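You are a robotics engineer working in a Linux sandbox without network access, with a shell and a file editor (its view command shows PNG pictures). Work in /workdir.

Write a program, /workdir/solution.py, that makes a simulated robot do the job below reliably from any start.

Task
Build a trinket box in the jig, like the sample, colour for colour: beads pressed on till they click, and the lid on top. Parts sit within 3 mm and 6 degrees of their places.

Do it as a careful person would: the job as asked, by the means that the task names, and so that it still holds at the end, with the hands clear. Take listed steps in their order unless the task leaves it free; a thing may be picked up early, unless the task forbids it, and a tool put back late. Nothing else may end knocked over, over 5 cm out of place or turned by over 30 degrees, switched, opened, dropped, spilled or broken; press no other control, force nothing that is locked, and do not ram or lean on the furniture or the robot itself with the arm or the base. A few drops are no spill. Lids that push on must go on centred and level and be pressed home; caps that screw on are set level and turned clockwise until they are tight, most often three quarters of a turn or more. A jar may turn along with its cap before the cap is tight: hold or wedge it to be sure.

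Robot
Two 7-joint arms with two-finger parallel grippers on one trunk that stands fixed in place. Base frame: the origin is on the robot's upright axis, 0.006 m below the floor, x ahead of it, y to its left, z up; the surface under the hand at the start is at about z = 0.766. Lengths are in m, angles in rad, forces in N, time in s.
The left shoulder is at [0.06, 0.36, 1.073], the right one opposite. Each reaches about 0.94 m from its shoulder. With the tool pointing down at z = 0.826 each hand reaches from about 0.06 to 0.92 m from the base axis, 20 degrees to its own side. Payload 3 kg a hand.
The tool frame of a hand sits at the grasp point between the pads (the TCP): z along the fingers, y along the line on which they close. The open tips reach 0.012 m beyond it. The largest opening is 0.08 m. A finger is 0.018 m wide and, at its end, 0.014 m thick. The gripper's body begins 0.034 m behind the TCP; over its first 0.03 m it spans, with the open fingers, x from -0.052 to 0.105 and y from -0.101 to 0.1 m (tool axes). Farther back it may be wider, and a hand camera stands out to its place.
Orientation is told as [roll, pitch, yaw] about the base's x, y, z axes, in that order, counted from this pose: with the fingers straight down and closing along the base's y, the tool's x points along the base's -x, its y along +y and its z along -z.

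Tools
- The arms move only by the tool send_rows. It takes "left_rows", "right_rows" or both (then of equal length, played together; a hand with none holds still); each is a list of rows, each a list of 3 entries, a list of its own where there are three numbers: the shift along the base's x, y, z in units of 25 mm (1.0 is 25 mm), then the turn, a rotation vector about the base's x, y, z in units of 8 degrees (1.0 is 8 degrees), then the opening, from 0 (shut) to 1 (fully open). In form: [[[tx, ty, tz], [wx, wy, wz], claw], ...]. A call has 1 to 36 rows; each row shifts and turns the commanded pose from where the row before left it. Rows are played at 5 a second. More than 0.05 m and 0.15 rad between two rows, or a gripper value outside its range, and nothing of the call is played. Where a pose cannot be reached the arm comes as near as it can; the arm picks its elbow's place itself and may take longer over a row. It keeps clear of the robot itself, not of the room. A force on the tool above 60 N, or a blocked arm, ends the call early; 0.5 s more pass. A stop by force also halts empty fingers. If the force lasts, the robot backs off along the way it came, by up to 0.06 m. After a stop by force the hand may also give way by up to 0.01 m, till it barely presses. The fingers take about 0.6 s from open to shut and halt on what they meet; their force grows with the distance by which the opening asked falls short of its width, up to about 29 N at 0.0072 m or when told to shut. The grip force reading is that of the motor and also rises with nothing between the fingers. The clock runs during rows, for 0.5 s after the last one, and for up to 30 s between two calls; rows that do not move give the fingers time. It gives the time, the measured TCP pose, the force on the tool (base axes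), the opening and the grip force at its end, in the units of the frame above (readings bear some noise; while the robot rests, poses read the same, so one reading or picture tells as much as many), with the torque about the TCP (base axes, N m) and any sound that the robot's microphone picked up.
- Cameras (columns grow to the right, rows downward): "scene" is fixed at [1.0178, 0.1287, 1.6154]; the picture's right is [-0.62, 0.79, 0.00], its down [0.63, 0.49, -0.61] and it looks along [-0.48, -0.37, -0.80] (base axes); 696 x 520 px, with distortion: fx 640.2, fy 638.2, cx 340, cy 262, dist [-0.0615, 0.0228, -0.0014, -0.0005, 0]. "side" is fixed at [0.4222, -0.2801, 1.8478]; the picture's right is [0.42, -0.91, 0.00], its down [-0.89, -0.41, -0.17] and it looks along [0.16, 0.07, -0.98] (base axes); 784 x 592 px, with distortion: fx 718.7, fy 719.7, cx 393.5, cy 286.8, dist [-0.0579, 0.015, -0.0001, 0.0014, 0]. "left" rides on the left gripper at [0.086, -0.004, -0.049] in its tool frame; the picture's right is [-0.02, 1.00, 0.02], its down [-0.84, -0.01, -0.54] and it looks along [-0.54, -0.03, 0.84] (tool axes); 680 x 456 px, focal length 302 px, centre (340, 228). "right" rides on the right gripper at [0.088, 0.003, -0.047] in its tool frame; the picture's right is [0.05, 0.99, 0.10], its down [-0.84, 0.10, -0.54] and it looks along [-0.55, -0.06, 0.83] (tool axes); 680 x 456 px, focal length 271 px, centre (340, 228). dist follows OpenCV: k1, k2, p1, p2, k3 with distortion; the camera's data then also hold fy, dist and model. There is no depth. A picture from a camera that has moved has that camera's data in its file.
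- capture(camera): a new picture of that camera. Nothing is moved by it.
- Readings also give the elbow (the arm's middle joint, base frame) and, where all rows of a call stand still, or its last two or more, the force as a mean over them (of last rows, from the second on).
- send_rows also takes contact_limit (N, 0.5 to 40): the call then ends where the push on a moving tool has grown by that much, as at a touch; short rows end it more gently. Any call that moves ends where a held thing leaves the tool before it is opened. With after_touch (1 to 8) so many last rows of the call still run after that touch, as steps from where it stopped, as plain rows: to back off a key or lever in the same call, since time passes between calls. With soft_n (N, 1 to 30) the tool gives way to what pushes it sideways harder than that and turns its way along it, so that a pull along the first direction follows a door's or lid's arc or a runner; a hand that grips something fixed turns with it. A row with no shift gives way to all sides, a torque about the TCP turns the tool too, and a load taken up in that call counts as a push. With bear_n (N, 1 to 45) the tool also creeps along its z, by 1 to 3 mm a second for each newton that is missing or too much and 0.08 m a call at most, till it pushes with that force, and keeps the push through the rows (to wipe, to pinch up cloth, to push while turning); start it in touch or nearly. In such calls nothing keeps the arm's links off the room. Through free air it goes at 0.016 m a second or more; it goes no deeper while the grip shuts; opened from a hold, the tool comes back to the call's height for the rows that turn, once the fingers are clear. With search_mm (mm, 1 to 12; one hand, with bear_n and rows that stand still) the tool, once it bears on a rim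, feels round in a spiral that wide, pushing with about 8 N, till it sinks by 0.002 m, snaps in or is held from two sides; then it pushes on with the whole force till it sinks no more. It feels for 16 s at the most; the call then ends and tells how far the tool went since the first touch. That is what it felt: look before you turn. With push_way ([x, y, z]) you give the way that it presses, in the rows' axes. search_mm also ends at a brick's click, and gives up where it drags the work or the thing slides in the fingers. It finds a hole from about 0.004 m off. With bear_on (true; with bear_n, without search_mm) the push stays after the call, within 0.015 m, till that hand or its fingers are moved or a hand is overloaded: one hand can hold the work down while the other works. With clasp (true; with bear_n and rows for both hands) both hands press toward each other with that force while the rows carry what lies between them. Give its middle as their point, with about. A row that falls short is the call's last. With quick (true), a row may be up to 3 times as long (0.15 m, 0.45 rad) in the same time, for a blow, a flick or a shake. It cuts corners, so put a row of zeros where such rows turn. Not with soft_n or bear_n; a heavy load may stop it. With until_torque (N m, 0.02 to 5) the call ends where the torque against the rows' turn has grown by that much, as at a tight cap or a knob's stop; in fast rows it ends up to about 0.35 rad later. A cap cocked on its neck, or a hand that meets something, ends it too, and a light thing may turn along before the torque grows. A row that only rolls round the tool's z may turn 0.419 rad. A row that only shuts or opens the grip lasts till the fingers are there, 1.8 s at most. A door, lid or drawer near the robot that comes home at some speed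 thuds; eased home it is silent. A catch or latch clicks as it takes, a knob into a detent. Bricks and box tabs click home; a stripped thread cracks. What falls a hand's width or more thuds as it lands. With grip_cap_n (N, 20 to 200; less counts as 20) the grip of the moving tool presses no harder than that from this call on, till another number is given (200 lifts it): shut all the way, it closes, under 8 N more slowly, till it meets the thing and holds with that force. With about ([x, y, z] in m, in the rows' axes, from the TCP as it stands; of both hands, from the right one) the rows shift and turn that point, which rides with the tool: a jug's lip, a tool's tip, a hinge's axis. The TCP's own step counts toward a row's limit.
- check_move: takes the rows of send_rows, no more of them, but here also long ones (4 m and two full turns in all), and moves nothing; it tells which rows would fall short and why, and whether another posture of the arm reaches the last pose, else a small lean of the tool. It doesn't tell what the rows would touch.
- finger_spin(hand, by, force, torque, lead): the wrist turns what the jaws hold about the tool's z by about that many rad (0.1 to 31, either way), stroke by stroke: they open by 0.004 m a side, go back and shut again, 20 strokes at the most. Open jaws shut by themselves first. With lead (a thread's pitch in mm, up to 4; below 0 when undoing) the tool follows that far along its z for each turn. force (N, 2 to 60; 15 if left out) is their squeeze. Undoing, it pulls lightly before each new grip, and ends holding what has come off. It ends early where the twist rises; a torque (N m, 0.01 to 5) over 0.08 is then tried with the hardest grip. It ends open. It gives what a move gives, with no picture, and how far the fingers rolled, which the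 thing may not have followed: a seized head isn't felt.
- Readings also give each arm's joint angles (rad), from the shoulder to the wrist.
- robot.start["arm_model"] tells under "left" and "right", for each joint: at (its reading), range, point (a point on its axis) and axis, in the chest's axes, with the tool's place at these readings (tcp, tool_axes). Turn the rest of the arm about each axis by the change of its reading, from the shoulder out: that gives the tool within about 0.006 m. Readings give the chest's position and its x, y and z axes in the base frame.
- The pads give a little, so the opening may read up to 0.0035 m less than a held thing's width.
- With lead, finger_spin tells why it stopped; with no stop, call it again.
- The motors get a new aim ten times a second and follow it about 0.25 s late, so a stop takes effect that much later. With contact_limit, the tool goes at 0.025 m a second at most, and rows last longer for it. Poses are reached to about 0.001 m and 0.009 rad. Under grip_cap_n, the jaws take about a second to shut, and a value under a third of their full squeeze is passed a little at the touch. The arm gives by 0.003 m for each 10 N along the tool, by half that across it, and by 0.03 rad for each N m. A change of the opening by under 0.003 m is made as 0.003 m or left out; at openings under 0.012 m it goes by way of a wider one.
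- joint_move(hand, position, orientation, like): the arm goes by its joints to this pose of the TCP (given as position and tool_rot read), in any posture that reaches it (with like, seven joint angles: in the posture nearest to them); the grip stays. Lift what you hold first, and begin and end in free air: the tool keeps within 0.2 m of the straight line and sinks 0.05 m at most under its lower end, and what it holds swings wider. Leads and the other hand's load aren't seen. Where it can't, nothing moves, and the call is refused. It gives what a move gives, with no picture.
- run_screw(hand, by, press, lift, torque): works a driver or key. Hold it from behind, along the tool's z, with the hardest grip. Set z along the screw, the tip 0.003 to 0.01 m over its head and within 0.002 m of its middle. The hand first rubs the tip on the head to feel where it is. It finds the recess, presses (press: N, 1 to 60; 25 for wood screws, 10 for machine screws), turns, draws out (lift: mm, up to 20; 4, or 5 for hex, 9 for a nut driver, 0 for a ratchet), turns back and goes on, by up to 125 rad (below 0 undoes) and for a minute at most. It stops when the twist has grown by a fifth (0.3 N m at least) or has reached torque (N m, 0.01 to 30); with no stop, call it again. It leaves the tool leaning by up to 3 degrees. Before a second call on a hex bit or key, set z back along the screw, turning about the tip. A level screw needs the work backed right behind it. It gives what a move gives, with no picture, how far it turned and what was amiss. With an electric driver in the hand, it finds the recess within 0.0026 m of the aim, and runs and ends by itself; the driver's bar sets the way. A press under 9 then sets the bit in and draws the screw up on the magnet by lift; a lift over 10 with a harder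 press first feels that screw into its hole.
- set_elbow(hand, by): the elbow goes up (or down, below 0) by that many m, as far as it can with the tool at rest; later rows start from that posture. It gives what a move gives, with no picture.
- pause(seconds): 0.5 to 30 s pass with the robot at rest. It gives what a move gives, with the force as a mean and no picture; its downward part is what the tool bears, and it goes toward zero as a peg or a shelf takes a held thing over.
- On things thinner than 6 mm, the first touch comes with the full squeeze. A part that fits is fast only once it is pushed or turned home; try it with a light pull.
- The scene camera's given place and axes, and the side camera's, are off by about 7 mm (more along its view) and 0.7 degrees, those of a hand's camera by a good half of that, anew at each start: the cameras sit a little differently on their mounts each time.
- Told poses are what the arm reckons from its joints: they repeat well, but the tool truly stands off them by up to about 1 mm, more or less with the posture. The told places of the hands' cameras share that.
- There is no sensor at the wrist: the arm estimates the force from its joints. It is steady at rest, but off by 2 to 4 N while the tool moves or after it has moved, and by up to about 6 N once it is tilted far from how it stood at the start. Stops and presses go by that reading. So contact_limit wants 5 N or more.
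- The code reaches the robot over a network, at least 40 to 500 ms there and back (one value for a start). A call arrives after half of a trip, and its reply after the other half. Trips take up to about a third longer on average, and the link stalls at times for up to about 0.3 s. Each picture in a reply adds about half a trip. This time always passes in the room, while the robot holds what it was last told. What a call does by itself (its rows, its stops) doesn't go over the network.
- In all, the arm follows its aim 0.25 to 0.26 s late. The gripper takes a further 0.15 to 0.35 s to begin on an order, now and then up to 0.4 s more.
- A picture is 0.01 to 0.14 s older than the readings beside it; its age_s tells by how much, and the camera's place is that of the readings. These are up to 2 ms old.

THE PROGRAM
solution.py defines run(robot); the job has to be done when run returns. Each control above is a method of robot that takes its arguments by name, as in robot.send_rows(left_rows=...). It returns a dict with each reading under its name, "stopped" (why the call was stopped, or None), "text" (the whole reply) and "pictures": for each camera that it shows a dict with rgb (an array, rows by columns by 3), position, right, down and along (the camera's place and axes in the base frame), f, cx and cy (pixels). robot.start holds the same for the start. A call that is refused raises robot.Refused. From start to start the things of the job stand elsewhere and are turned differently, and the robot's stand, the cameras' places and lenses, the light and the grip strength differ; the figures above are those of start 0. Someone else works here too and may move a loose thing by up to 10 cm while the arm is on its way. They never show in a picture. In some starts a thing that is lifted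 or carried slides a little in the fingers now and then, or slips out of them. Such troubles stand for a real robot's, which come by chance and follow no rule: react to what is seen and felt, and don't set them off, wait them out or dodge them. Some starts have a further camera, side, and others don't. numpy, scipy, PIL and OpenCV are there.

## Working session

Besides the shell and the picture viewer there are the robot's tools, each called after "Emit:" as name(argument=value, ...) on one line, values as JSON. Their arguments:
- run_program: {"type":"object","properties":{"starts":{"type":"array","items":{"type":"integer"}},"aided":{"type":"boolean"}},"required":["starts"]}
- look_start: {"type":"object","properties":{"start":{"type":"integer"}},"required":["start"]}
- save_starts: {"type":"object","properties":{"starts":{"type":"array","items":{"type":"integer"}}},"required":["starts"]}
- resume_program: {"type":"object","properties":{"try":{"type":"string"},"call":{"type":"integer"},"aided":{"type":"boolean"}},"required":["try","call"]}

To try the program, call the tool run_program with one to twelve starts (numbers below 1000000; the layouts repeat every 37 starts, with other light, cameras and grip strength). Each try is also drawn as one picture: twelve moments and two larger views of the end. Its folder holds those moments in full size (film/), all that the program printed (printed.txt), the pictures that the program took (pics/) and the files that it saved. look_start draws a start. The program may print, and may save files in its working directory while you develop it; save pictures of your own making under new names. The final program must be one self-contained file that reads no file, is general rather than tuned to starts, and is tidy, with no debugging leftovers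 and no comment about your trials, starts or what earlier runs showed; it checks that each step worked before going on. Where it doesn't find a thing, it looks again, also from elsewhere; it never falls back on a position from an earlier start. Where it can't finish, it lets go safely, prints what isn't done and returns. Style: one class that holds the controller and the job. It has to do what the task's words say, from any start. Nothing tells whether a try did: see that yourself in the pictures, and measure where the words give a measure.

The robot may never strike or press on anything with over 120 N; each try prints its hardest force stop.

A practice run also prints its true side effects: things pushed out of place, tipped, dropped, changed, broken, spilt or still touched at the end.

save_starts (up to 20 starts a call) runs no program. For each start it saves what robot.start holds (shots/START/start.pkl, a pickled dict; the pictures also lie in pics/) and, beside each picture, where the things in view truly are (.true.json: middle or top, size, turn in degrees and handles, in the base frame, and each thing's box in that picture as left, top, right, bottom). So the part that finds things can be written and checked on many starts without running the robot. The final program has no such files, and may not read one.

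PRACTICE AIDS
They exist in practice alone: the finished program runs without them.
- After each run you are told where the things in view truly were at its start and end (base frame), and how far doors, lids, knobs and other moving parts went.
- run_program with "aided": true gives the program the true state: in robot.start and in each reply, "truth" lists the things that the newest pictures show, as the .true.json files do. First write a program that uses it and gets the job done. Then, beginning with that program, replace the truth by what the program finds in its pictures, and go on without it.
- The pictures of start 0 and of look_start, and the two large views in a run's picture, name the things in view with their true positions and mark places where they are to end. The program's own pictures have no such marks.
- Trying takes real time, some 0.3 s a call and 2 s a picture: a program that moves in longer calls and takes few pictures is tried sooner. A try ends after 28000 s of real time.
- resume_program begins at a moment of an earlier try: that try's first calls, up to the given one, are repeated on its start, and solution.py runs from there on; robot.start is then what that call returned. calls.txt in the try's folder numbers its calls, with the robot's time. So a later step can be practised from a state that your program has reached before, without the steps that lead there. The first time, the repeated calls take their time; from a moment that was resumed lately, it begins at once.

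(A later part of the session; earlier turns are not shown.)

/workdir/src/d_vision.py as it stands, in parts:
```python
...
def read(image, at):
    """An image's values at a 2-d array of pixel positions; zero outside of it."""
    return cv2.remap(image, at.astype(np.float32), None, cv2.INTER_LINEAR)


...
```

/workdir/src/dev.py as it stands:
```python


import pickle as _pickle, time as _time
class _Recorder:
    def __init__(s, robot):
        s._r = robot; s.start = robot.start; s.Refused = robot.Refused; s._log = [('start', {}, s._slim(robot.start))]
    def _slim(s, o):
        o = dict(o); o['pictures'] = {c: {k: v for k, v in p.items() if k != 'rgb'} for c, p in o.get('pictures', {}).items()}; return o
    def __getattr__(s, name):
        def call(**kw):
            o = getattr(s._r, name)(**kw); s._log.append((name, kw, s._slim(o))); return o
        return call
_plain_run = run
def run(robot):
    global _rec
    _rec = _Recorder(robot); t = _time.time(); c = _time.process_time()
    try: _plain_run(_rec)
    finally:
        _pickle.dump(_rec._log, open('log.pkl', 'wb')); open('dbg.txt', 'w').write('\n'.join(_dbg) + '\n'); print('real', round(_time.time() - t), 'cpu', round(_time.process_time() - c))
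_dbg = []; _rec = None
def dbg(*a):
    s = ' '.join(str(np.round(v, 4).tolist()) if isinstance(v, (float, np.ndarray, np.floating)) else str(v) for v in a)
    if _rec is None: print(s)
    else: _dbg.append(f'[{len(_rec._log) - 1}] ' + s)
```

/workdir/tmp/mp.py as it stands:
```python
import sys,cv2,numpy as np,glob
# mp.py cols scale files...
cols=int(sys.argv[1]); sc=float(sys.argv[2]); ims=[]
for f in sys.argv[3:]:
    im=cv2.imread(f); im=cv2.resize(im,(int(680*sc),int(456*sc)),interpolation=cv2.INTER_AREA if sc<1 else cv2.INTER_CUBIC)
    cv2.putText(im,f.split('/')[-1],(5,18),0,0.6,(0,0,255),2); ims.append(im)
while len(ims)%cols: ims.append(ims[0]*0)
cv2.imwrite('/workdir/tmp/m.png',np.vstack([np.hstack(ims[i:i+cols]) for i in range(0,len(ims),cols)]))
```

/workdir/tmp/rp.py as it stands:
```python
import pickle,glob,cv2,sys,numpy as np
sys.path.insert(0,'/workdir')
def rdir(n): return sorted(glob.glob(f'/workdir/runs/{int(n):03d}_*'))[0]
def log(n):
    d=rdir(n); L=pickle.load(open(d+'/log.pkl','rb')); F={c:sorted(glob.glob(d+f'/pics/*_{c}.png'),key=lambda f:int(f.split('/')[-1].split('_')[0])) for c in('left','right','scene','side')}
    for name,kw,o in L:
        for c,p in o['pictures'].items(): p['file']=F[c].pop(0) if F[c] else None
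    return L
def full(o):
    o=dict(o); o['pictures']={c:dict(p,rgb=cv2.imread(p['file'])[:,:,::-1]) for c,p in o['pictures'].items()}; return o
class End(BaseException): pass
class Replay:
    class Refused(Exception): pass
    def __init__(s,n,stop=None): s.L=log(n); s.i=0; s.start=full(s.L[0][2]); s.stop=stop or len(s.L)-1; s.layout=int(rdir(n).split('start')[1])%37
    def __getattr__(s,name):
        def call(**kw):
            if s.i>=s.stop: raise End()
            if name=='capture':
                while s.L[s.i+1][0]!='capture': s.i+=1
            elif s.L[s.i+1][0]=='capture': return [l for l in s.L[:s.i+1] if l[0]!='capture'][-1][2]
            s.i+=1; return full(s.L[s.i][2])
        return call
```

Emit:
run_program(starts=[0,1,3,4,6,8,10,11,12,13,17,19])

```text
start 0: the program ran to its end; ended at 95 s after 31 calls; force stops 0; side effects: none; picture: runs/006_start0/film.png
truly, at the start (base frame, m): purple drilled bar middle [0.688, -0.041, 0.772], turned -12.0 degrees; purple drilled bar middle [0.5, -0.196, 0.772], turned 96.0 degrees; plain drilled bar middle [0.701, -0.136, 0.772], turned -170.0 degrees; plain drilled bar middle [0.656, 0.011, 0.772], turned -6.0 degrees; green drilled bar middle [0.63, -0.076, 0.772], turned 3.0 degrees; green drilled bar middle [0.648, -0.588, 0.772], turned 141.0 degrees; pink drilled bar middle [0.651, -0.354, 0.772], turned 155.0 degrees; pink drilled bar middle [0.665, -0.435, 0.772], turned -55.0 degrees; knobbed stick lid middle [0.511, -0.418, 0.781], turned -124.0 degrees; corner bead middle [0.54, -0.233, 0.774], turned 179.0 degrees; corner bead middle [0.547, -0.026, 0.774], turned 99.0 degrees; corner bead middle [0.52, -0.291, 0.774], turned -55.0 degrees; corner bead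 middle [0.536, -0.141, 0.774], turned -99.0 degrees; sample trinket box middle [0.637, 0.111, 0.814], turned -89.0 degrees; rubber stamp middle [0.855, 0.211, 0.805], turned -56.0 degrees; cotton rag middle [0.671, 0.352, 0.767], its own corners [[0.525, 0.486, 0.767], [0.534, 0.226, 0.768], [0.8, 0.229, 0.766], [0.791, 0.488, 0.768]], 100% lying open
truly, at the end (base frame, m): purple drilled bar middle [0.688, -0.041, 0.772], turned -12.0 degrees; purple drilled bar middle [0.5, -0.196, 0.772], turned 96.0 degrees; plain drilled bar middle [0.701, -0.136, 0.772], turned -170.0 degrees; plain drilled bar middle [0.656, 0.011, 0.772], turned -6.0 degrees; green drilled bar middle [0.63, -0.076, 0.772], turned 3.0 degrees; green drilled bar middle [0.648, -0.588, 0.772], turned 141.0 degrees; pink drilled bar middle [0.651, -0.354, 0.772], turned 155.0 degrees; pink drilled bar middle [0.665, -0.435, 0.772], turned -55.0 degrees; knobbed stick lid middle [0.511, -0.418, 0.781], turned -124.0 degrees; corner bead middle [0.54, -0.233, 0.774], turned 179.0 degrees; corner bead middle [0.547, -0.026, 0.774], turned 99.0 degrees; corner bead middle [0.52, -0.291, 0.774], turned -55.0 degrees; corner bead middle [0.536, -0.141, 0.774], turned -99.0 degrees; sample trinket box middle [0.637, 0.111, 0.814], turned -89.0 degrees; dowelled stick floor middle [0.642, -0.235, 0.804], turned -95.0 degrees; cotton rag middle [0.671, 0.352, 0.767], its own corners [[0.525, 0.486, 0.767], [0.534, 0.226, 0.768], [0.8, 0.229, 0.766], [0.791, 0.488, 0.768]], 100% lying open
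real 123 cpu 22

start 1: the program ran to its end; ended at 103 s after 31 calls; force stops 0; side effects: none; picture: runs/006_start1/film.png
truly, at the start (base frame, m): purple drilled bar middle [0.748, -0.034, 0.756], turned -12.0 degrees; purple drilled bar middle [0.737, -0.511, 0.756], turned -59.0 degrees; plain drilled bar middle [0.563, -0.375, 0.756], turned -170.0 degrees; plain drilled bar middle [0.601, -0.014, 0.756], turned 14.0 degrees; green drilled bar middle [0.748, -0.093, 0.756], turned -15.0 degrees; green drilled bar middle [0.576, -0.171, 0.756], turned 79.0 degrees; pink drilled bar middle [0.628, 0.024, 0.756], turned 14.0 degrees; pink drilled bar middle [0.639, -0.325, 0.756], turned 176.0 degrees; knobbed stick lid middle [0.606, -0.499, 0.764], turned -142.0 degrees; corner bead middle [0.664, -0.101, 0.758], turned 85.0 degrees; corner bead middle [0.661, -0.28, 0.758], turned -165.0 degrees; corner bead middle [0.545, -0.25, 0.758], turned -132.0 degrees; corner bead middle [0.549, -0.138, 0.758], turned -171.0 degrees; dowelled stick floor middle [0.708, -0.196, 0.786], turned -96.0 degrees; sample trinket box middle [0.707, 0.149, 0.795], turned -99.0 degrees; cotton rag middle [0.745, 0.391, 0.751], its own corners [[0.601, 0.527, 0.752], [0.607, 0.267, 0.752], [0.872, 0.266, 0.751], [0.867, 0.525, 0.752]], 100% lying open
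truly, at the end (base frame, m): purple drilled bar middle [0.748, -0.034, 0.756], turned -12.0 degrees; purple drilled bar middle [0.737, -0.511, 0.756], turned -59.0 degrees; plain drilled bar middle [0.563, -0.375, 0.756], turned -170.0 degrees; plain drilled bar middle [0.601, -0.014, 0.756], turned 14.0 degrees; green drilled bar middle [0.748, -0.093, 0.756], turned -15.0 degrees; green drilled bar middle [0.576, -0.171, 0.756], turned 79.0 degrees; pink drilled bar middle [0.628, 0.024, 0.756], turned 14.0 degrees; pink drilled bar middle [0.639, -0.325, 0.756], turned 176.0 degrees; knobbed stick lid middle [0.606, -0.499, 0.764], turned -142.0 degrees; corner bead middle [0.664, -0.101, 0.758], turned 85.0 degrees; corner bead middle [0.661, -0.28, 0.758], turned -165.0 degrees; corner bead middle [0.545, -0.25, 0.758], turned -132.0 degrees; corner bead middle [0.549, -0.138, 0.758], turned -171.0 degrees; sample trinket box middle [0.707, 0.149, 0.795], turned -99.0 degrees; dowelled stick floor middle [0.708, -0.196, 0.786], turned -96.0 degrees; turf offcut middle [0.968, 0.084, 0.754], turned -96.0 degrees
real 128 cpu 22

start 3: the program ran to its end; ended at 91 s after 31 calls; force stops 0; side effects: none; picture: runs/006_start3/film.png
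truly, at the start (base frame, m): purple drilled bar middle [0.857, -0.041, 0.762], turned -25.0 degrees; purple drilled bar middle [0.607, -0.395, 0.762], turned 72.0 degrees; plain drilled bar middle [0.682, -0.153, 0.762], turned 31.0 degrees; plain drilled bar middle [0.664, -0.265, 0.762], turned -157.0 degrees; green drilled bar middle [0.76, -0.491, 0.762], turned -146.0 degrees; green drilled bar middle [0.774, -0.319, 0.762], turned 171.0 degrees; pink drilled bar middle [0.708, -0.045, 0.762], turned -121.0 degrees; pink drilled bar middle [0.782, -0.366, 0.762], turned -1.0 degrees; knobbed stick lid middle [0.675, -0.434, 0.771], turned -119.0 degrees; corner bead middle [0.739, 0.052, 0.764], turned 179.0 degrees; corner bead middle [0.762, -0.036, 0.764], turned 39.0 degrees; corner bead middle [0.651, -0.027, 0.764], turned -53.0 degrees; corner bead middle [0.705, 0.044, 0.764], turned -9.0 degrees; sample trinket box middle [0.801, 0.158, 0.802], turned -132.0 degrees; dowelled stick floor middle [0.8, -0.189, 0.793], turned -96.0 degrees; cotton rag middle [0.837, 0.398, 0.757], its own corners [[0.692, 0.534, 0.758], [0.699, 0.274, 0.758], [0.964, 0.273, 0.757], [0.959, 0.532, 0.758]], 100% lying open
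truly, at the end (base frame, m): purple drilled bar middle [0.857, -0.041, 0.762], turned -25.0 degrees; purple drilled bar middle [0.607, -0.395, 0.762], turned 72.0 degrees; plain drilled bar middle [0.682, -0.153, 0.762], turned 31.0 degrees; plain drilled bar middle [0.664, -0.265, 0.762], turned -157.0 degrees; green drilled bar middle [0.76, -0.491, 0.762], turned -146.0 degrees; green drilled bar middle [0.774, -0.319, 0.762], turned 171.0 degrees; pink drilled bar middle [0.708, -0.045, 0.762], turned -121.0 degrees; pink drilled bar middle [0.782, -0.366, 0.762], turned -1.0 degrees; knobbed stick lid middle [0.675, -0.434, 0.771], turned -119.0 degrees; corner bead middle [0.739, 0.052, 0.764], turned 179.0 degrees; corner bead middle [0.762, -0.036, 0.764], turned 39.0 degrees; corner bead middle [0.651, -0.027, 0.764], turned -53.0 degrees; corner bead middle [0.705, 0.044, 0.764], turned -9.0 degrees; sample trinket box middle [0.801, 0.158, 0.802], turned -132.0 degrees; dowelled stick floor middle [0.8, -0.189, 0.793], turned -96.0 degrees; cotton rag middle [0.837, 0.398, 0.757], its own corners [[0.692, 0.534, 0.758], [0.699, 0.274, 0.758], [0.964, 0.273, 0.757], [0.959, 0.532, 0.758]], 100% lying open
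real 122 cpu 22

start 4: the program ran to its end; ended at 92 s after 30 calls; force stops 0; side effects: none; picture: runs/006_start4/film.png
truly, at the start (base frame, m): purple drilled bar middle [0.887, -0.316, 0.764], turned -102.0 degrees; purple drilled bar middle [0.846, -0.389, 0.764], turned -84.0 degrees; plain drilled bar middle [0.781, 0.031, 0.764], turned 65.0 degrees; plain drilled bar middle [0.829, 0.094, 0.764], turned -19.0 degrees; green drilled bar middle [0.665, -0.013, 0.764], turned -157.0 degrees; green drilled bar middle [0.75, 0.138, 0.764], turned 4.0 degrees; pink drilled bar middle [0.82, -0.219, 0.764], turned -173.0 degrees; pink drilled bar middle [0.746, -0.458, 0.764], turned 134.0 degrees; knobbed stick lid middle [0.706, -0.256, 0.772], turned -94.0 degrees; corner bead middle [0.712, 0.098, 0.766], turned -170.0 degrees; corner bead middle [0.656, -0.075, 0.766], turned 103.0 degrees; corner bead middle [0.711, -0.166, 0.766], turned -26.0 degrees; corner bead middle [0.619, 0.119, 0.766], turned -51.0 degrees; sample trinket box middle [0.751, 0.242, 0.803], turned -83.0 degrees
truly, at the end (base frame, m): purple drilled bar middle [0.887, -0.316, 0.764], turned -102.0 degrees; purple drilled bar middle [0.846, -0.389, 0.764], turned -84.0 degrees; plain drilled bar middle [0.781, 0.031, 0.764], turned 65.0 degrees; plain drilled bar middle [0.829, 0.094, 0.764], turned -19.0 degrees; green drilled bar middle [0.665, -0.013, 0.764], turned -157.0 degrees; green drilled bar middle [0.75, 0.138, 0.764], turned 4.0 degrees; pink drilled bar middle [0.82, -0.219, 0.764], turned -173.0 degrees; pink drilled bar middle [0.746, -0.458, 0.764], turned 134.0 degrees; knobbed stick lid middle [0.706, -0.256, 0.772], turned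 -94.0 degrees; corner bead middle [0.712, 0.098, 0.766], turned -170.0 degrees; corner bead middle [0.656, -0.075, 0.766], turned 103.0 degrees; corner bead middle [0.711, -0.166, 0.766], turned -26.0 degrees; corner bead middle [0.619, 0.119, 0.766], turned -51.0 degrees; sample trinket box middle [0.751, 0.242, 0.803], turned -83.0 degrees; dowelled stick floor middle [0.805, -0.094, 0.794], turned -86.0 degrees; turf offcut middle [1.011, 0.227, 0.762], turned -86.0 degrees
real 129 cpu 22

start 6: the program ran to its end; ended at 94 s after 30 calls; force stops 0; side effects: none; picture: runs/006_start6/film.png
truly, at the start (base frame, m): purple drilled bar middle [0.82, -0.245, 0.767], turned -73.0 degrees; purple drilled bar middle [0.667, -0.223, 0.767], turned -163.0 degrees; plain drilled bar middle [0.815, -0.405, 0.767], turned 6.0 degrees; plain drilled bar middle [0.807, -0.352, 0.767], turned -174.0 degrees; green drilled bar middle [0.671, 0.15, 0.767], turned -180.0 degrees; green drilled bar middle [0.756, -0.015, 0.767], turned -168.0 degrees; pink drilled bar middle [0.65, -0.099, 0.767], turned -37.0 degrees; pink drilled bar middle [0.725, 0.051, 0.767], turned 179.0 degrees; knobbed stick lid middle [0.682, -0.403, 0.776], turned 105.0 degrees; corner bead middle [0.587, 0.145, 0.77], turned -27.0 degrees; corner bead middle [0.652, -0.028, 0.77], turned -18.0 degrees; corner bead middle [0.626, 0.023, 0.77], turned 25.0 degrees; corner bead middle [0.713, 0.119, 0.77], turned -159.0 degrees; sample trinket box middle [0.718, 0.248, 0.809], turned -81.0 degrees; dowelled stick floor middle [0.777, -0.099, 0.799], turned -86.0 degrees
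truly, at the end (base frame, m): purple drilled bar middle [0.82, -0.245, 0.767], turned -73.0 degrees; purple drilled bar middle [0.667, -0.223, 0.767], turned -163.0 degrees; plain drilled bar middle [0.815, -0.405, 0.767], turned 6.0 degrees; plain drilled bar middle [0.807, -0.352, 0.767], turned -174.0 degrees; green drilled bar middle [0.671, 0.15, 0.767], turned -180.0 degrees; green drilled bar middle [0.756, -0.015, 0.767], turned -168.0 degrees; pink drilled bar middle [0.65, -0.099, 0.767], turned -37.0 degrees; pink drilled bar middle [0.725, 0.051, 0.767], turned 179.0 degrees; knobbed stick lid middle [0.682, -0.403, 0.776], turned 105.0 degrees; corner bead middle [0.587, 0.145, 0.77], turned -27.0 degrees; corner bead middle [0.652, -0.028, 0.77], turned -18.0 degrees; corner bead middle [0.626, 0.023, 0.77], turned 25.0 degrees; corner bead middle [0.713, 0.119, 0.77], turned -159.0 degrees; sample trinket box middle [0.718, 0.248, 0.809], turned -81.0 degrees; dowelled stick floor middle [0.777, -0.099, 0.799], turned -86.0 degrees; rubber stamp middle [0.915, 0.358, 0.8], turned -125.0 degrees
real 124 cpu 22

start 8: the program ran to its end; ended at 94 s after 30 calls; force stops 0; side effects: none; picture: runs/006_start8/film.png
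truly, at the start (base frame, m): purple drilled bar middle [0.499, 0.131, 0.762], turned -89.0 degrees; purple drilled bar middle [0.612, -0.237, 0.762], turned 11.0 degrees; plain drilled bar middle [0.574, -0.201, 0.762], turned -171.0 degrees; plain drilled bar middle [0.655, 0.117, 0.762], turned -3.0 degrees; green drilled bar middle [0.73, -0.173, 0.762], turned 155.0 degrees; green drilled bar middle [0.724, -0.393, 0.762], turned 160.0 degrees; pink drilled bar middle [0.609, 0.198, 0.762], turned 168.0 degrees; pink drilled bar middle [0.507, -0.052, 0.762], turned -87.0 degrees; knobbed stick lid middle [0.539, -0.332, 0.77], turned -62.0 degrees; corner bead middle [0.649, 0.043, 0.764], turned -85.0 degrees; corner bead middle [0.703, 0.053, 0.764], turned -63.0 degrees; corner bead middle [0.519, 0.231, 0.764], turned -142.0 degrees; corner bead middle [0.569, 0.103, 0.764], turned 41.0 degrees; dowelled stick floor middle [0.665, -0.057, 0.792], turned -89.0 degrees; sample trinket box middle [0.631, 0.293, 0.801], turned -85.0 degrees; pen stand with a star middle [0.839, -0.046, 0.795], turned -111.0 degrees
truly, at the end (base frame, m): purple drilled bar middle [0.499, 0.131, 0.762], turned -89.0 degrees; purple drilled bar middle [0.612, -0.237, 0.762], turned 11.0 degrees; plain drilled bar middle [0.574, -0.201, 0.762], turned -171.0 degrees; plain drilled bar middle [0.655, 0.117, 0.762], turned -3.0 degrees; green drilled bar middle [0.73, -0.173, 0.762], turned 155.0 degrees; green drilled bar middle [0.724, -0.393, 0.762], turned 160.0 degrees; pink drilled bar middle [0.609, 0.198, 0.762], turned 168.0 degrees; pink drilled bar middle [0.507, -0.052, 0.762], turned -87.0 degrees; knobbed stick lid middle [0.539, -0.332, 0.77], turned -62.0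 degrees; corner bead middle [0.649, 0.043, 0.764], turned -85.0 degrees; corner bead middle [0.703, 0.053, 0.764], turned -63.0 degrees; corner bead middle [0.519, 0.231, 0.764], turned -142.0 degrees; corner bead middle [0.569, 0.103, 0.764], turned 41.0 degrees; sample trinket box middle [0.631, 0.293, 0.801], turned -85.0 degrees; dowelled stick floor middle [0.665, -0.057, 0.792], turned -89.0 degrees; turf offcut middle [0.889, 0.252, 0.76], turned -89.0 degrees
real 122 cpu 22

start 10: the program ran to its end; ended at 94 s after 31 calls; force stops 0; side effects: none; picture: runs/006_start10/film.png
truly, at the start (base frame, m): purple drilled bar middle [0.621, 0.043, 0.76], turned -95.0 degrees; purple drilled bar middle [0.687, -0.257, 0.76], turned -163.0 degrees; plain drilled bar middle [0.693, -0.074, 0.76], turned -4.0 degrees; plain drilled bar middle [0.548, -0.113, 0.76], turned 164.0 degrees; green drilled bar middle [0.567, -0.073, 0.76], turned -8.0 degrees; green drilled bar middle [0.767, -0.463, 0.76], turned -153.0 degrees; pink drilled bar middle [0.713, -0.372, 0.76], turned 20.0 degrees; pink drilled bar middle [0.556, -0.238, 0.76], turned 78.0 degrees; knobbed stick lid middle [0.568, -0.397, 0.769], turned 115.0 degrees; corner bead middle [0.583, -0.003, 0.763], turned -87.0 degrees; corner bead middle [0.483, -0.053, 0.763], turned 72.0 degrees; corner bead middle [0.532, 0.088, 0.763], turned -25.0 degrees; corner bead middle [0.496, -0.017, 0.763], turned 21.0 degrees; sample trinket box middle [0.606, 0.196, 0.801], turned -93.0 degrees; dowelled stick floor middle [0.682, -0.155, 0.791], turned -84.0 degrees; turf offcut middle [0.873, 0.176, 0.758], turned -84.0 degrees
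truly, at the end (base frame, m): purple drilled bar middle [0.621, 0.043, 0.76], turned -95.0 degrees; purple drilled bar middle [0.687, -0.257, 0.76], turned -163.0 degrees; plain drilled bar middle [0.693, -0.074, 0.76], turned -4.0 degrees; plain drilled bar middle [0.548, -0.113, 0.76], turned 164.0 degrees; green drilled bar middle [0.567, -0.073, 0.76], turned -8.0 degrees; green drilled bar middle [0.767, -0.463, 0.76], turned -153.0 degrees; pink drilled bar middle [0.713, -0.372, 0.76], turned 20.0 degrees; pink drilled bar middle [0.556, -0.238, 0.76], turned 78.0 degrees; knobbed stick lid middle [0.568, -0.397, 0.769], turned 115.0 degrees; corner bead middle [0.583, -0.003, 0.763], turned -87.0 degrees; corner bead middle [0.483, -0.053, 0.763], turned 72.0 degrees; corner bead middle [0.532, 0.088, 0.763], turned -25.0 degrees; corner bead middle [0.496, -0.017, 0.763], turned 21.0 degrees; sample trinket box middle [0.606, 0.196, 0.801], turned -93.0 degrees; dowelled stick floor middle [0.682, -0.155, 0.791], turned -84.0 degrees; turf offcut middle [0.873, 0.176, 0.758], turned -84.0 degrees
real 117 cpu 22

start 11: the program ran to its end; ended at 94 s after 30 calls; force stops 0; side effects: none; picture: runs/006_start11/film.png
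truly, at the start (base frame, m): purple drilled bar middle [0.836, 0.056, 0.765], turned -94.0 degrees; purple drilled bar middle [0.694, -0.391, 0.765], turned -14.0 degrees; plain drilled bar middle [0.843, -0.36, 0.765], turned -32.0 degrees; plain drilled bar middle [0.718, 0.069, 0.765], turned -59.0 degrees; green drilled bar middle [0.881, -0.056, 0.765], turned 178.0 degrees; green drilled bar middle [0.859, -0.473, 0.765], turned -152.0 degrees; pink drilled bar middle [0.709, -0.175, 0.765], turned -160.0 degrees; pink drilled bar middle [0.846, -0.274, 0.765], turned -7.0 degrees; knobbed stick lid middle [0.705, -0.308, 0.773], turned -89.0 degrees; corner bead middle [0.649, 0.006, 0.767], turned -171.0 degrees; corner bead middle [0.733, -0.004, 0.767], turned 160.0 degrees; corner bead middle [0.697, -0.095, 0.767], turned 177.0 degrees; corner bead middle [0.691, -0.048, 0.767], turned 100.0 degrees; sample trinket box middle [0.807, 0.223, 0.804], turned -56.0 degrees
truly, at the end (base frame, m): purple drilled bar middle [0.836, 0.056, 0.765], turned -94.0 degrees; purple drilled bar middle [0.694, -0.391, 0.765], turned -14.0 degrees; plain drilled bar middle [0.843, -0.36, 0.765], turned -32.0 degrees; plain drilled bar middle [0.718, 0.069, 0.765], turned -59.0 degrees; green drilled bar middle [0.881, -0.056, 0.765], turned 178.0 degrees; green drilled bar middle [0.859, -0.473, 0.765], turned -152.0 degrees; pink drilled bar middle [0.709, -0.175, 0.765], turned -160.0 degrees; pink drilled bar middle [0.846, -0.274, 0.765], turned -7.0 degrees; knobbed stick lid middle [0.705, -0.308, 0.773], turned -89.0 degrees; corner bead middle [0.649, 0.006, 0.767], turned -171.0 degrees; corner bead middle [0.733, -0.004, 0.767], turned 160.0 degrees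; corner bead middle [0.697, -0.095, 0.767], turned 177.0 degrees; corner bead middle [0.691, -0.048, 0.767], turned 100.0 degrees; sample trinket box middle [0.807, 0.223, 0.804], turned -56.0 degrees; dowelled stick floor middle [0.833, -0.13, 0.795], turned -91.0 degrees; cotton rag middle [0.821, 0.457, 0.76], its own corners [[0.665, 0.581, 0.761], [0.693, 0.322, 0.762], [0.958, 0.343, 0.76], [0.931, 0.601, 0.762]], 100% lying open
real 114 cpu 22

start 12: the program ran to its end; ended at 99 s after 31 calls; force stops 0; side effects: none; picture: runs/006_start12/film.png
truly, at the start (base frame, m): purple drilled bar middle [0.801, -0.235, 0.772], turned -2.0 degrees; purple drilled bar middle [0.759, -0.182, 0.772], turned -174.0 degrees; plain drilled bar middle [0.723, -0.482, 0.772], turned -171.0 degrees; plain drilled bar middle [0.744, -0.057, 0.772], turned -12.0 degrees; green drilled bar middle [0.767, -0.53, 0.772], turned 164.0 degrees; green drilled bar middle [0.696, -0.633, 0.772], turned -165.0 degrees; pink drilled bar middle [0.68, -0.107, 0.772], turned -41.0 degrees; pink drilled bar middle [0.795, -0.435, 0.772], turned 172.0 degrees; knobbed stick lid middle [0.608, -0.451, 0.781], turned -100.0 degrees; corner bead middle [0.644, -0.208, 0.774], turned -81.0 degrees; corner bead middle [0.652, -0.301, 0.774], turned 70.0 degrees; corner bead middle [0.583, -0.229, 0.774], turned -127.0 degrees; corner bead middle [0.6, -0.076, 0.774], turned -65.0 degrees; sample trinket box middle [0.75, 0.029, 0.813], turned -99.0 degrees; cotton rag middle [0.785, 0.272, 0.766], its own corners [[0.641, 0.408, 0.767], [0.646, 0.148, 0.768], [0.911, 0.146, 0.766], [0.907, 0.405, 0.768]], 100% lying open; dowelled stick floor middle [0.744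, -0.315, 0.803], turned -97.0 degrees
truly, at the end (base frame, m): purple drilled bar middle [0.801, -0.235, 0.772], turned -2.0 degrees; purple drilled bar middle [0.759, -0.182, 0.772], turned -174.0 degrees; plain drilled bar middle [0.723, -0.482, 0.772], turned -171.0 degrees; plain drilled bar middle [0.744, -0.057, 0.772], turned -12.0 degrees; green drilled bar middle [0.767, -0.53, 0.772], turned 164.0 degrees; green drilled bar middle [0.696, -0.633, 0.772], turned -165.0 degrees; pink drilled bar middle [0.68, -0.107, 0.772], turned -41.0 degrees; pink drilled bar middle [0.795, -0.435, 0.772], turned 172.0 degrees; knobbed stick lid middle [0.608, -0.451, 0.781], turned -100.0 degrees; corner bead middle [0.644, -0.208, 0.774], turned -81.0 degrees; corner bead middle [0.652, -0.301, 0.774], turned 70.0 degrees; corner bead middle [0.583, -0.229, 0.774], turned -127.0 degrees; corner bead middle [0.6, -0.076, 0.774], turned -65.0 degrees; sample trinket box middle [0.75, 0.029, 0.813], turned -99.0 degrees; dowelled stick floor middle [0.744, -0.315, 0.803], turned -97.0 degrees; turf offcut middle [1.007, -0.038, 0.769], turned -97.0 degrees
real 129 cpu 22

start 13: the program ran to its end; ended at 92 s after 30 calls; force stops 0; side effects: none; picture: runs/006_start13/film.png
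truly, at the start (base frame, m): purple drilled bar middle [0.798, -0.317, 0.775], turned -151.0 degrees; purple drilled bar middle [0.821, -0.37, 0.775], turned -133.0 degrees; plain drilled bar middle [0.814, -0.017, 0.775], turned 86.0 degrees; plain drilled bar middle [0.81, 0.097, 0.775], turned -1.0 degrees; green drilled bar middle [0.724, -0.043, 0.775], turned -63.0 degrees; green drilled bar middle [0.744, -0.478, 0.775], turned -154.0 degrees; pink drilled bar middle [0.706, 0.048, 0.775], turned -19.0 degrees; pink drilled bar middle [0.796, -0.244, 0.775], turned 175.0 degrees; knobbed stick lid middle [0.672, -0.336, 0.784], turned -105.0 degrees; corner bead middle [0.682, -0.204, 0.778], turned -89.0 degrees; corner bead middle [0.674, -0.026, 0.778], turned -128.0 degrees; corner bead middle [0.644, -0.098, 0.778], turned -136.0 degrees; corner bead middle [0.709, -0.234, 0.778], turned -44.0 degrees
truly, at the end (base frame, m): purple drilled bar middle [0.798, -0.317, 0.775], turned -151.0 degrees; purple drilled bar middle [0.821, -0.37, 0.775], turned -133.0 degrees; plain drilled bar middle [0.814, -0.017, 0.775], turned 86.0 degrees; plain drilled bar middle [0.81, 0.097, 0.775], turned -1.0 degrees; green drilled bar middle [0.724, -0.043, 0.775], turned -63.0 degrees; green drilled bar middle [0.744, -0.478, 0.775], turned -154.0 degrees; pink drilled bar middle [0.706, 0.048, 0.775], turned -19.0 degrees; pink drilled bar middle [0.796, -0.244, 0.775], turned 175.0 degrees; knobbed stick lid middle [0.672, -0.336, 0.784], turned -105.0 degrees; corner bead middle [0.682, -0.204, 0.778], turned -89.0 degrees; corner bead middle [0.674, -0.026, 0.778], turned -128.0 degrees; corner bead middle [0.644, -0.098, 0.778], turned -136.0 degrees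; corner bead middle [0.709, -0.234, 0.778], turned -44.0 degrees; sample trinket box middle [0.807, 0.185, 0.815], turned -81.0 degrees; dowelled stick floor middle [0.824, -0.168, 0.806], turned -93.0 degrees; cotton rag middle [0.828, 0.42, 0.77], its own corners [[0.675, 0.547, 0.771], [0.696, 0.288, 0.772], [0.961, 0.302, 0.77], [0.941, 0.561, 0.772]], 100% lying open
real 123 cpu 22

start 17: the program ran to its end; ended at 93 s after 30 calls; force stops 0; side effects: none; picture: runs/006_start17/film.png
truly, at the start (base frame, m): purple drilled bar middle [0.679, 0.201, 0.766], turned -152.0 degrees; purple drilled bar middle [0.876, -0.122, 0.766], turned -17.0 degrees; plain drilled bar middle [0.888, -0.213, 0.766], turned 45.0 degrees; plain drilled bar middle [0.805, 0.236, 0.766], turned 6.0 degrees; green drilled bar middle [0.799, 0.185, 0.766], turned -19.0 degrees; green drilled bar middle [0.819, -0.313, 0.766], turned 147.0 degrees; pink drilled bar middle [0.688, -0.015, 0.766], turned -91.0 degrees; pink drilled bar middle [0.763, -0.151, 0.766], turned 103.0 degrees; knobbed stick lid middle [0.694, -0.229, 0.775], turned -88.0 degrees; corner bead middle [0.716, 0.088, 0.768], turned 130.0 degrees; corner bead middle [0.726, 0.142, 0.768], turned -122.0 degrees; corner bead middle [0.622, 0.256, 0.768], turned -100.0 degrees; corner bead middle [0.812, 0.091, 0.768], turned 56.0 degrees; sample trinket box middle [0.758, 0.334, 0.807], turned -73.0 degrees; dowelled stick floor middle [0.829, -0.007, 0.797], turned -85.0 degrees
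truly, at the end (base frame, m): purple drilled bar middle [0.679, 0.201, 0.766], turned -152.0 degrees; purple drilled bar middle [0.876, -0.122, 0.766], turned -17.0 degrees; plain drilled bar middle [0.888, -0.213, 0.766], turned 45.0 degrees; plain drilled bar middle [0.805, 0.236, 0.766], turned 6.0 degrees; green drilled bar middle [0.799, 0.185, 0.766], turned -19.0 degrees; green drilled bar middle [0.819, -0.313, 0.766], turned 147.0 degrees; pink drilled bar middle [0.688, -0.015, 0.766], turned -91.0 degrees; pink drilled bar middle [0.763, -0.151, 0.766], turned 103.0 degrees; knobbed stick lid middle [0.694, -0.229, 0.775], turned -88.0 degrees; corner bead middle [0.716, 0.088, 0.768], turned 130.0 degrees; corner bead middle [0.726, 0.142, 0.768], turned -122.0 degrees; corner bead middle [0.622, 0.256, 0.768], turned -100.0 degrees; corner bead middle [0.812, 0.091, 0.768], turned 56.0 degrees; sample trinket box middle [0.758, 0.334, 0.807], turned -73.0 degrees; dowelled stick floor middle [0.829, -0.007, 0.797], turned -85.0 degrees; turf offcut middle [1.026, 0.321, 0.763], turned -85.0 degrees
real 124 cpu 22

start 19: the program ran to its end; ended at 102 s after 31 calls; force stops 0; side effects: none; picture: runs/006_start19/film.png
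truly, at the start (base frame, m): purple drilled bar middle [0.787, -0.444, 0.761], turned -14.0 degrees; purple drilled bar middle [0.646, -0.532, 0.761], turned 127.0 degrees; plain drilled bar middle [0.784, -0.572, 0.761], turned -72.0 degrees; plain drilled bar middle [0.8, -0.33, 0.761], turned 13.0 degrees; green drilled bar middle [0.766, -0.069, 0.761], turned 7.0 degrees; green drilled bar middle [0.829, -0.016, 0.761], turned 177.0 degrees; pink drilled bar middle [0.659, -0.257, 0.761], turned 53.0 degrees; pink drilled bar middle [0.801, 0.028, 0.761], turned 13.0 degrees; knobbed stick lid middle [0.632, -0.399, 0.77], turned -93.0 degrees; corner bead middle [0.659, 0.019, 0.763], turned -37.0 degrees; corner bead middle [0.681, -0.054, 0.763], turned -77.0 degrees; corner bead middle [0.694, -0.12, 0.763], turned 125.0 degrees; corner bead middle [0.726, 0.0, 0.763], turned 31.0 degrees; dowelled stick floor middle [0.789, -0.212, 0.792], turned -93.0 degrees
truly, at the end (base frame, m): purple drilled bar middle [0.787, -0.444, 0.761], turned -14.0 degrees; purple drilled bar middle [0.646, -0.532, 0.761], turned 127.0 degrees; plain drilled bar middle [0.784, -0.572, 0.761], turned -72.0 degrees; plain drilled bar middle [0.8, -0.33, 0.761], turned 13.0 degrees; green drilled bar middle [0.766, -0.069, 0.761], turned 7.0 degrees; green drilled bar middle [0.829, -0.016, 0.761], turned 177.0 degrees; pink drilled bar middle [0.659, -0.257, 0.761], turned 53.0 degrees; pink drilled bar middle [0.801, 0.028, 0.761], turned 13.0 degrees; knobbed stick lid middle [0.632, -0.399, 0.77], turned -93.0 degrees; corner bead middle [0.659, 0.019, 0.763], turned -37.0 degrees; corner bead middle [0.681, -0.054, 0.763], turned -77.0 degrees; corner bead middle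 [0.694, -0.12, 0.763], turned 125.0 degrees; corner bead middle [0.726, 0.0, 0.763], turned 31.0 degrees; sample trinket box middle [0.782, 0.136, 0.802], turned -91.0 degrees; dowelled stick floor middle [0.789, -0.212, 0.792], turned -93.0 degrees; turf offcut middle [1.034, 0.081, 0.758], turned -93.0 degrees
real 126 cpu 22
```

```bash
cd /workdir
sed -i "s|^JIG=.*|JIG={0:(0.642,-0.235,-5),2:(0.77,-0.138,3),4:(0.805,-0.094,4),11:(0.833,-0.13,-1),13:(0.824,-0.168,-3),14:(0.783,-0.155,-7),16:(0.79,-0.15,-7),24:(0.783,-0.265,-5)}|" tmp/tr.py
python3 - <<'E'
s=open('/workdir/tmp/rp.py').read()
s=s.replace("def rdir(n): return sorted(glob.glob(f'/workdir/runs/{int(n):03d}_*'))[0]","def rdir(n): return f'/workdir/runs/{int(n[0]):03d}_start{n[1]}'")
open('/workdir/tmp/rp.py','w').write(s)
E
for s in 0 1 3 4 6 8 10 11 12 13 17 19; do echo $s $(awk '{print $4}' runs/006_start$s/dbg.txt); done; cat runs/006_start3/dbg.txt; python3 tmp/mp.py 4 0.62 $(ls runs/006_start3/pics/*t.png | tail -14)
```

```text
0 0.8735 0.8624 0.8376 0.8743 0.8514 0.8379 0.8687 0.8707 0.8623 0.8947
1 0.8609 0.8405 0.8251 0.8839 0.842 0.7689 0.8119 0.7532 0.8269 0.788
3 0.8227 0.807 0.7799 0.8793 0.8072 0.8808 0.8857 0.8749 0.855 0.9014
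4 0.8911 0.8841 0.8253 0.9111 0.8568 0.8572 0.8658 0.8365 0.8551 0.8776
6 0.8654 0.8509 0.8345 0.897 0.8564 0.8623 0.8672 0.8573 0.8585 0.859
8 0.8712 0.8706 0.8356 0.8984 0.8768 0.8241 0.7852 0.7643 0.8326 0.8404
10 0.8714 0.8796 0.8513 0.911 0.9015 0.9053 0.8924 0.8695 0.8903 0.8805
11 0.875 0.8642 0.8247 0.9145 0.8662 0.9167 0.8868 0.8959 0.8595 0.9251
12 0.8609 0.8693 0.7843 0.8975 0.8636 0.7808 0.7278 0.7317 0.7681 0.7966
13 0.8675 0.867 0.8332 0.8964 0.8726 0.9108 0.8679 0.8582 0.9053 0.9167
17 0.8144 0.8722 0.8465 0.8647 0.8656 0.8402 0.8743 0.8702 0.8662 0.8909
19 0.933 0.9211 0.8908 0.9448 0.9246 0.8611 0.8451 0.8404 0.8977 0.8944
[3] right -70 0.8227 [0.803, -0.1888, 0.7457, -0.1026]
[5] right 0 0.807 [0.8037, -0.1842, 0.7466, -0.1037]
[7] right 0 0.7799 [0.8033, -0.1842, 0.7458, -0.1033]
[9] right 90 0.8793 [0.7944, -0.182, 0.7481, -0.103]
[11] right 170 0.8072 [0.7994, -0.1916, 0.745, -0.1022]
[18] left -70 0.8808 [0.802, -0.1903, 0.7629, -0.1094]
[20] left 0 0.8857 [0.7969, -0.1888, 0.7646, -0.1093]
[22] left 0 0.8749 [0.7978, -0.1901, 0.7644, -0.1095]
[24] left 90 0.855 [0.8004, -0.1848, 0.7627, -0.1048]
[26] left 170 0.9014 [0.7984, -0.1859, 0.7609, -0.1068]
```

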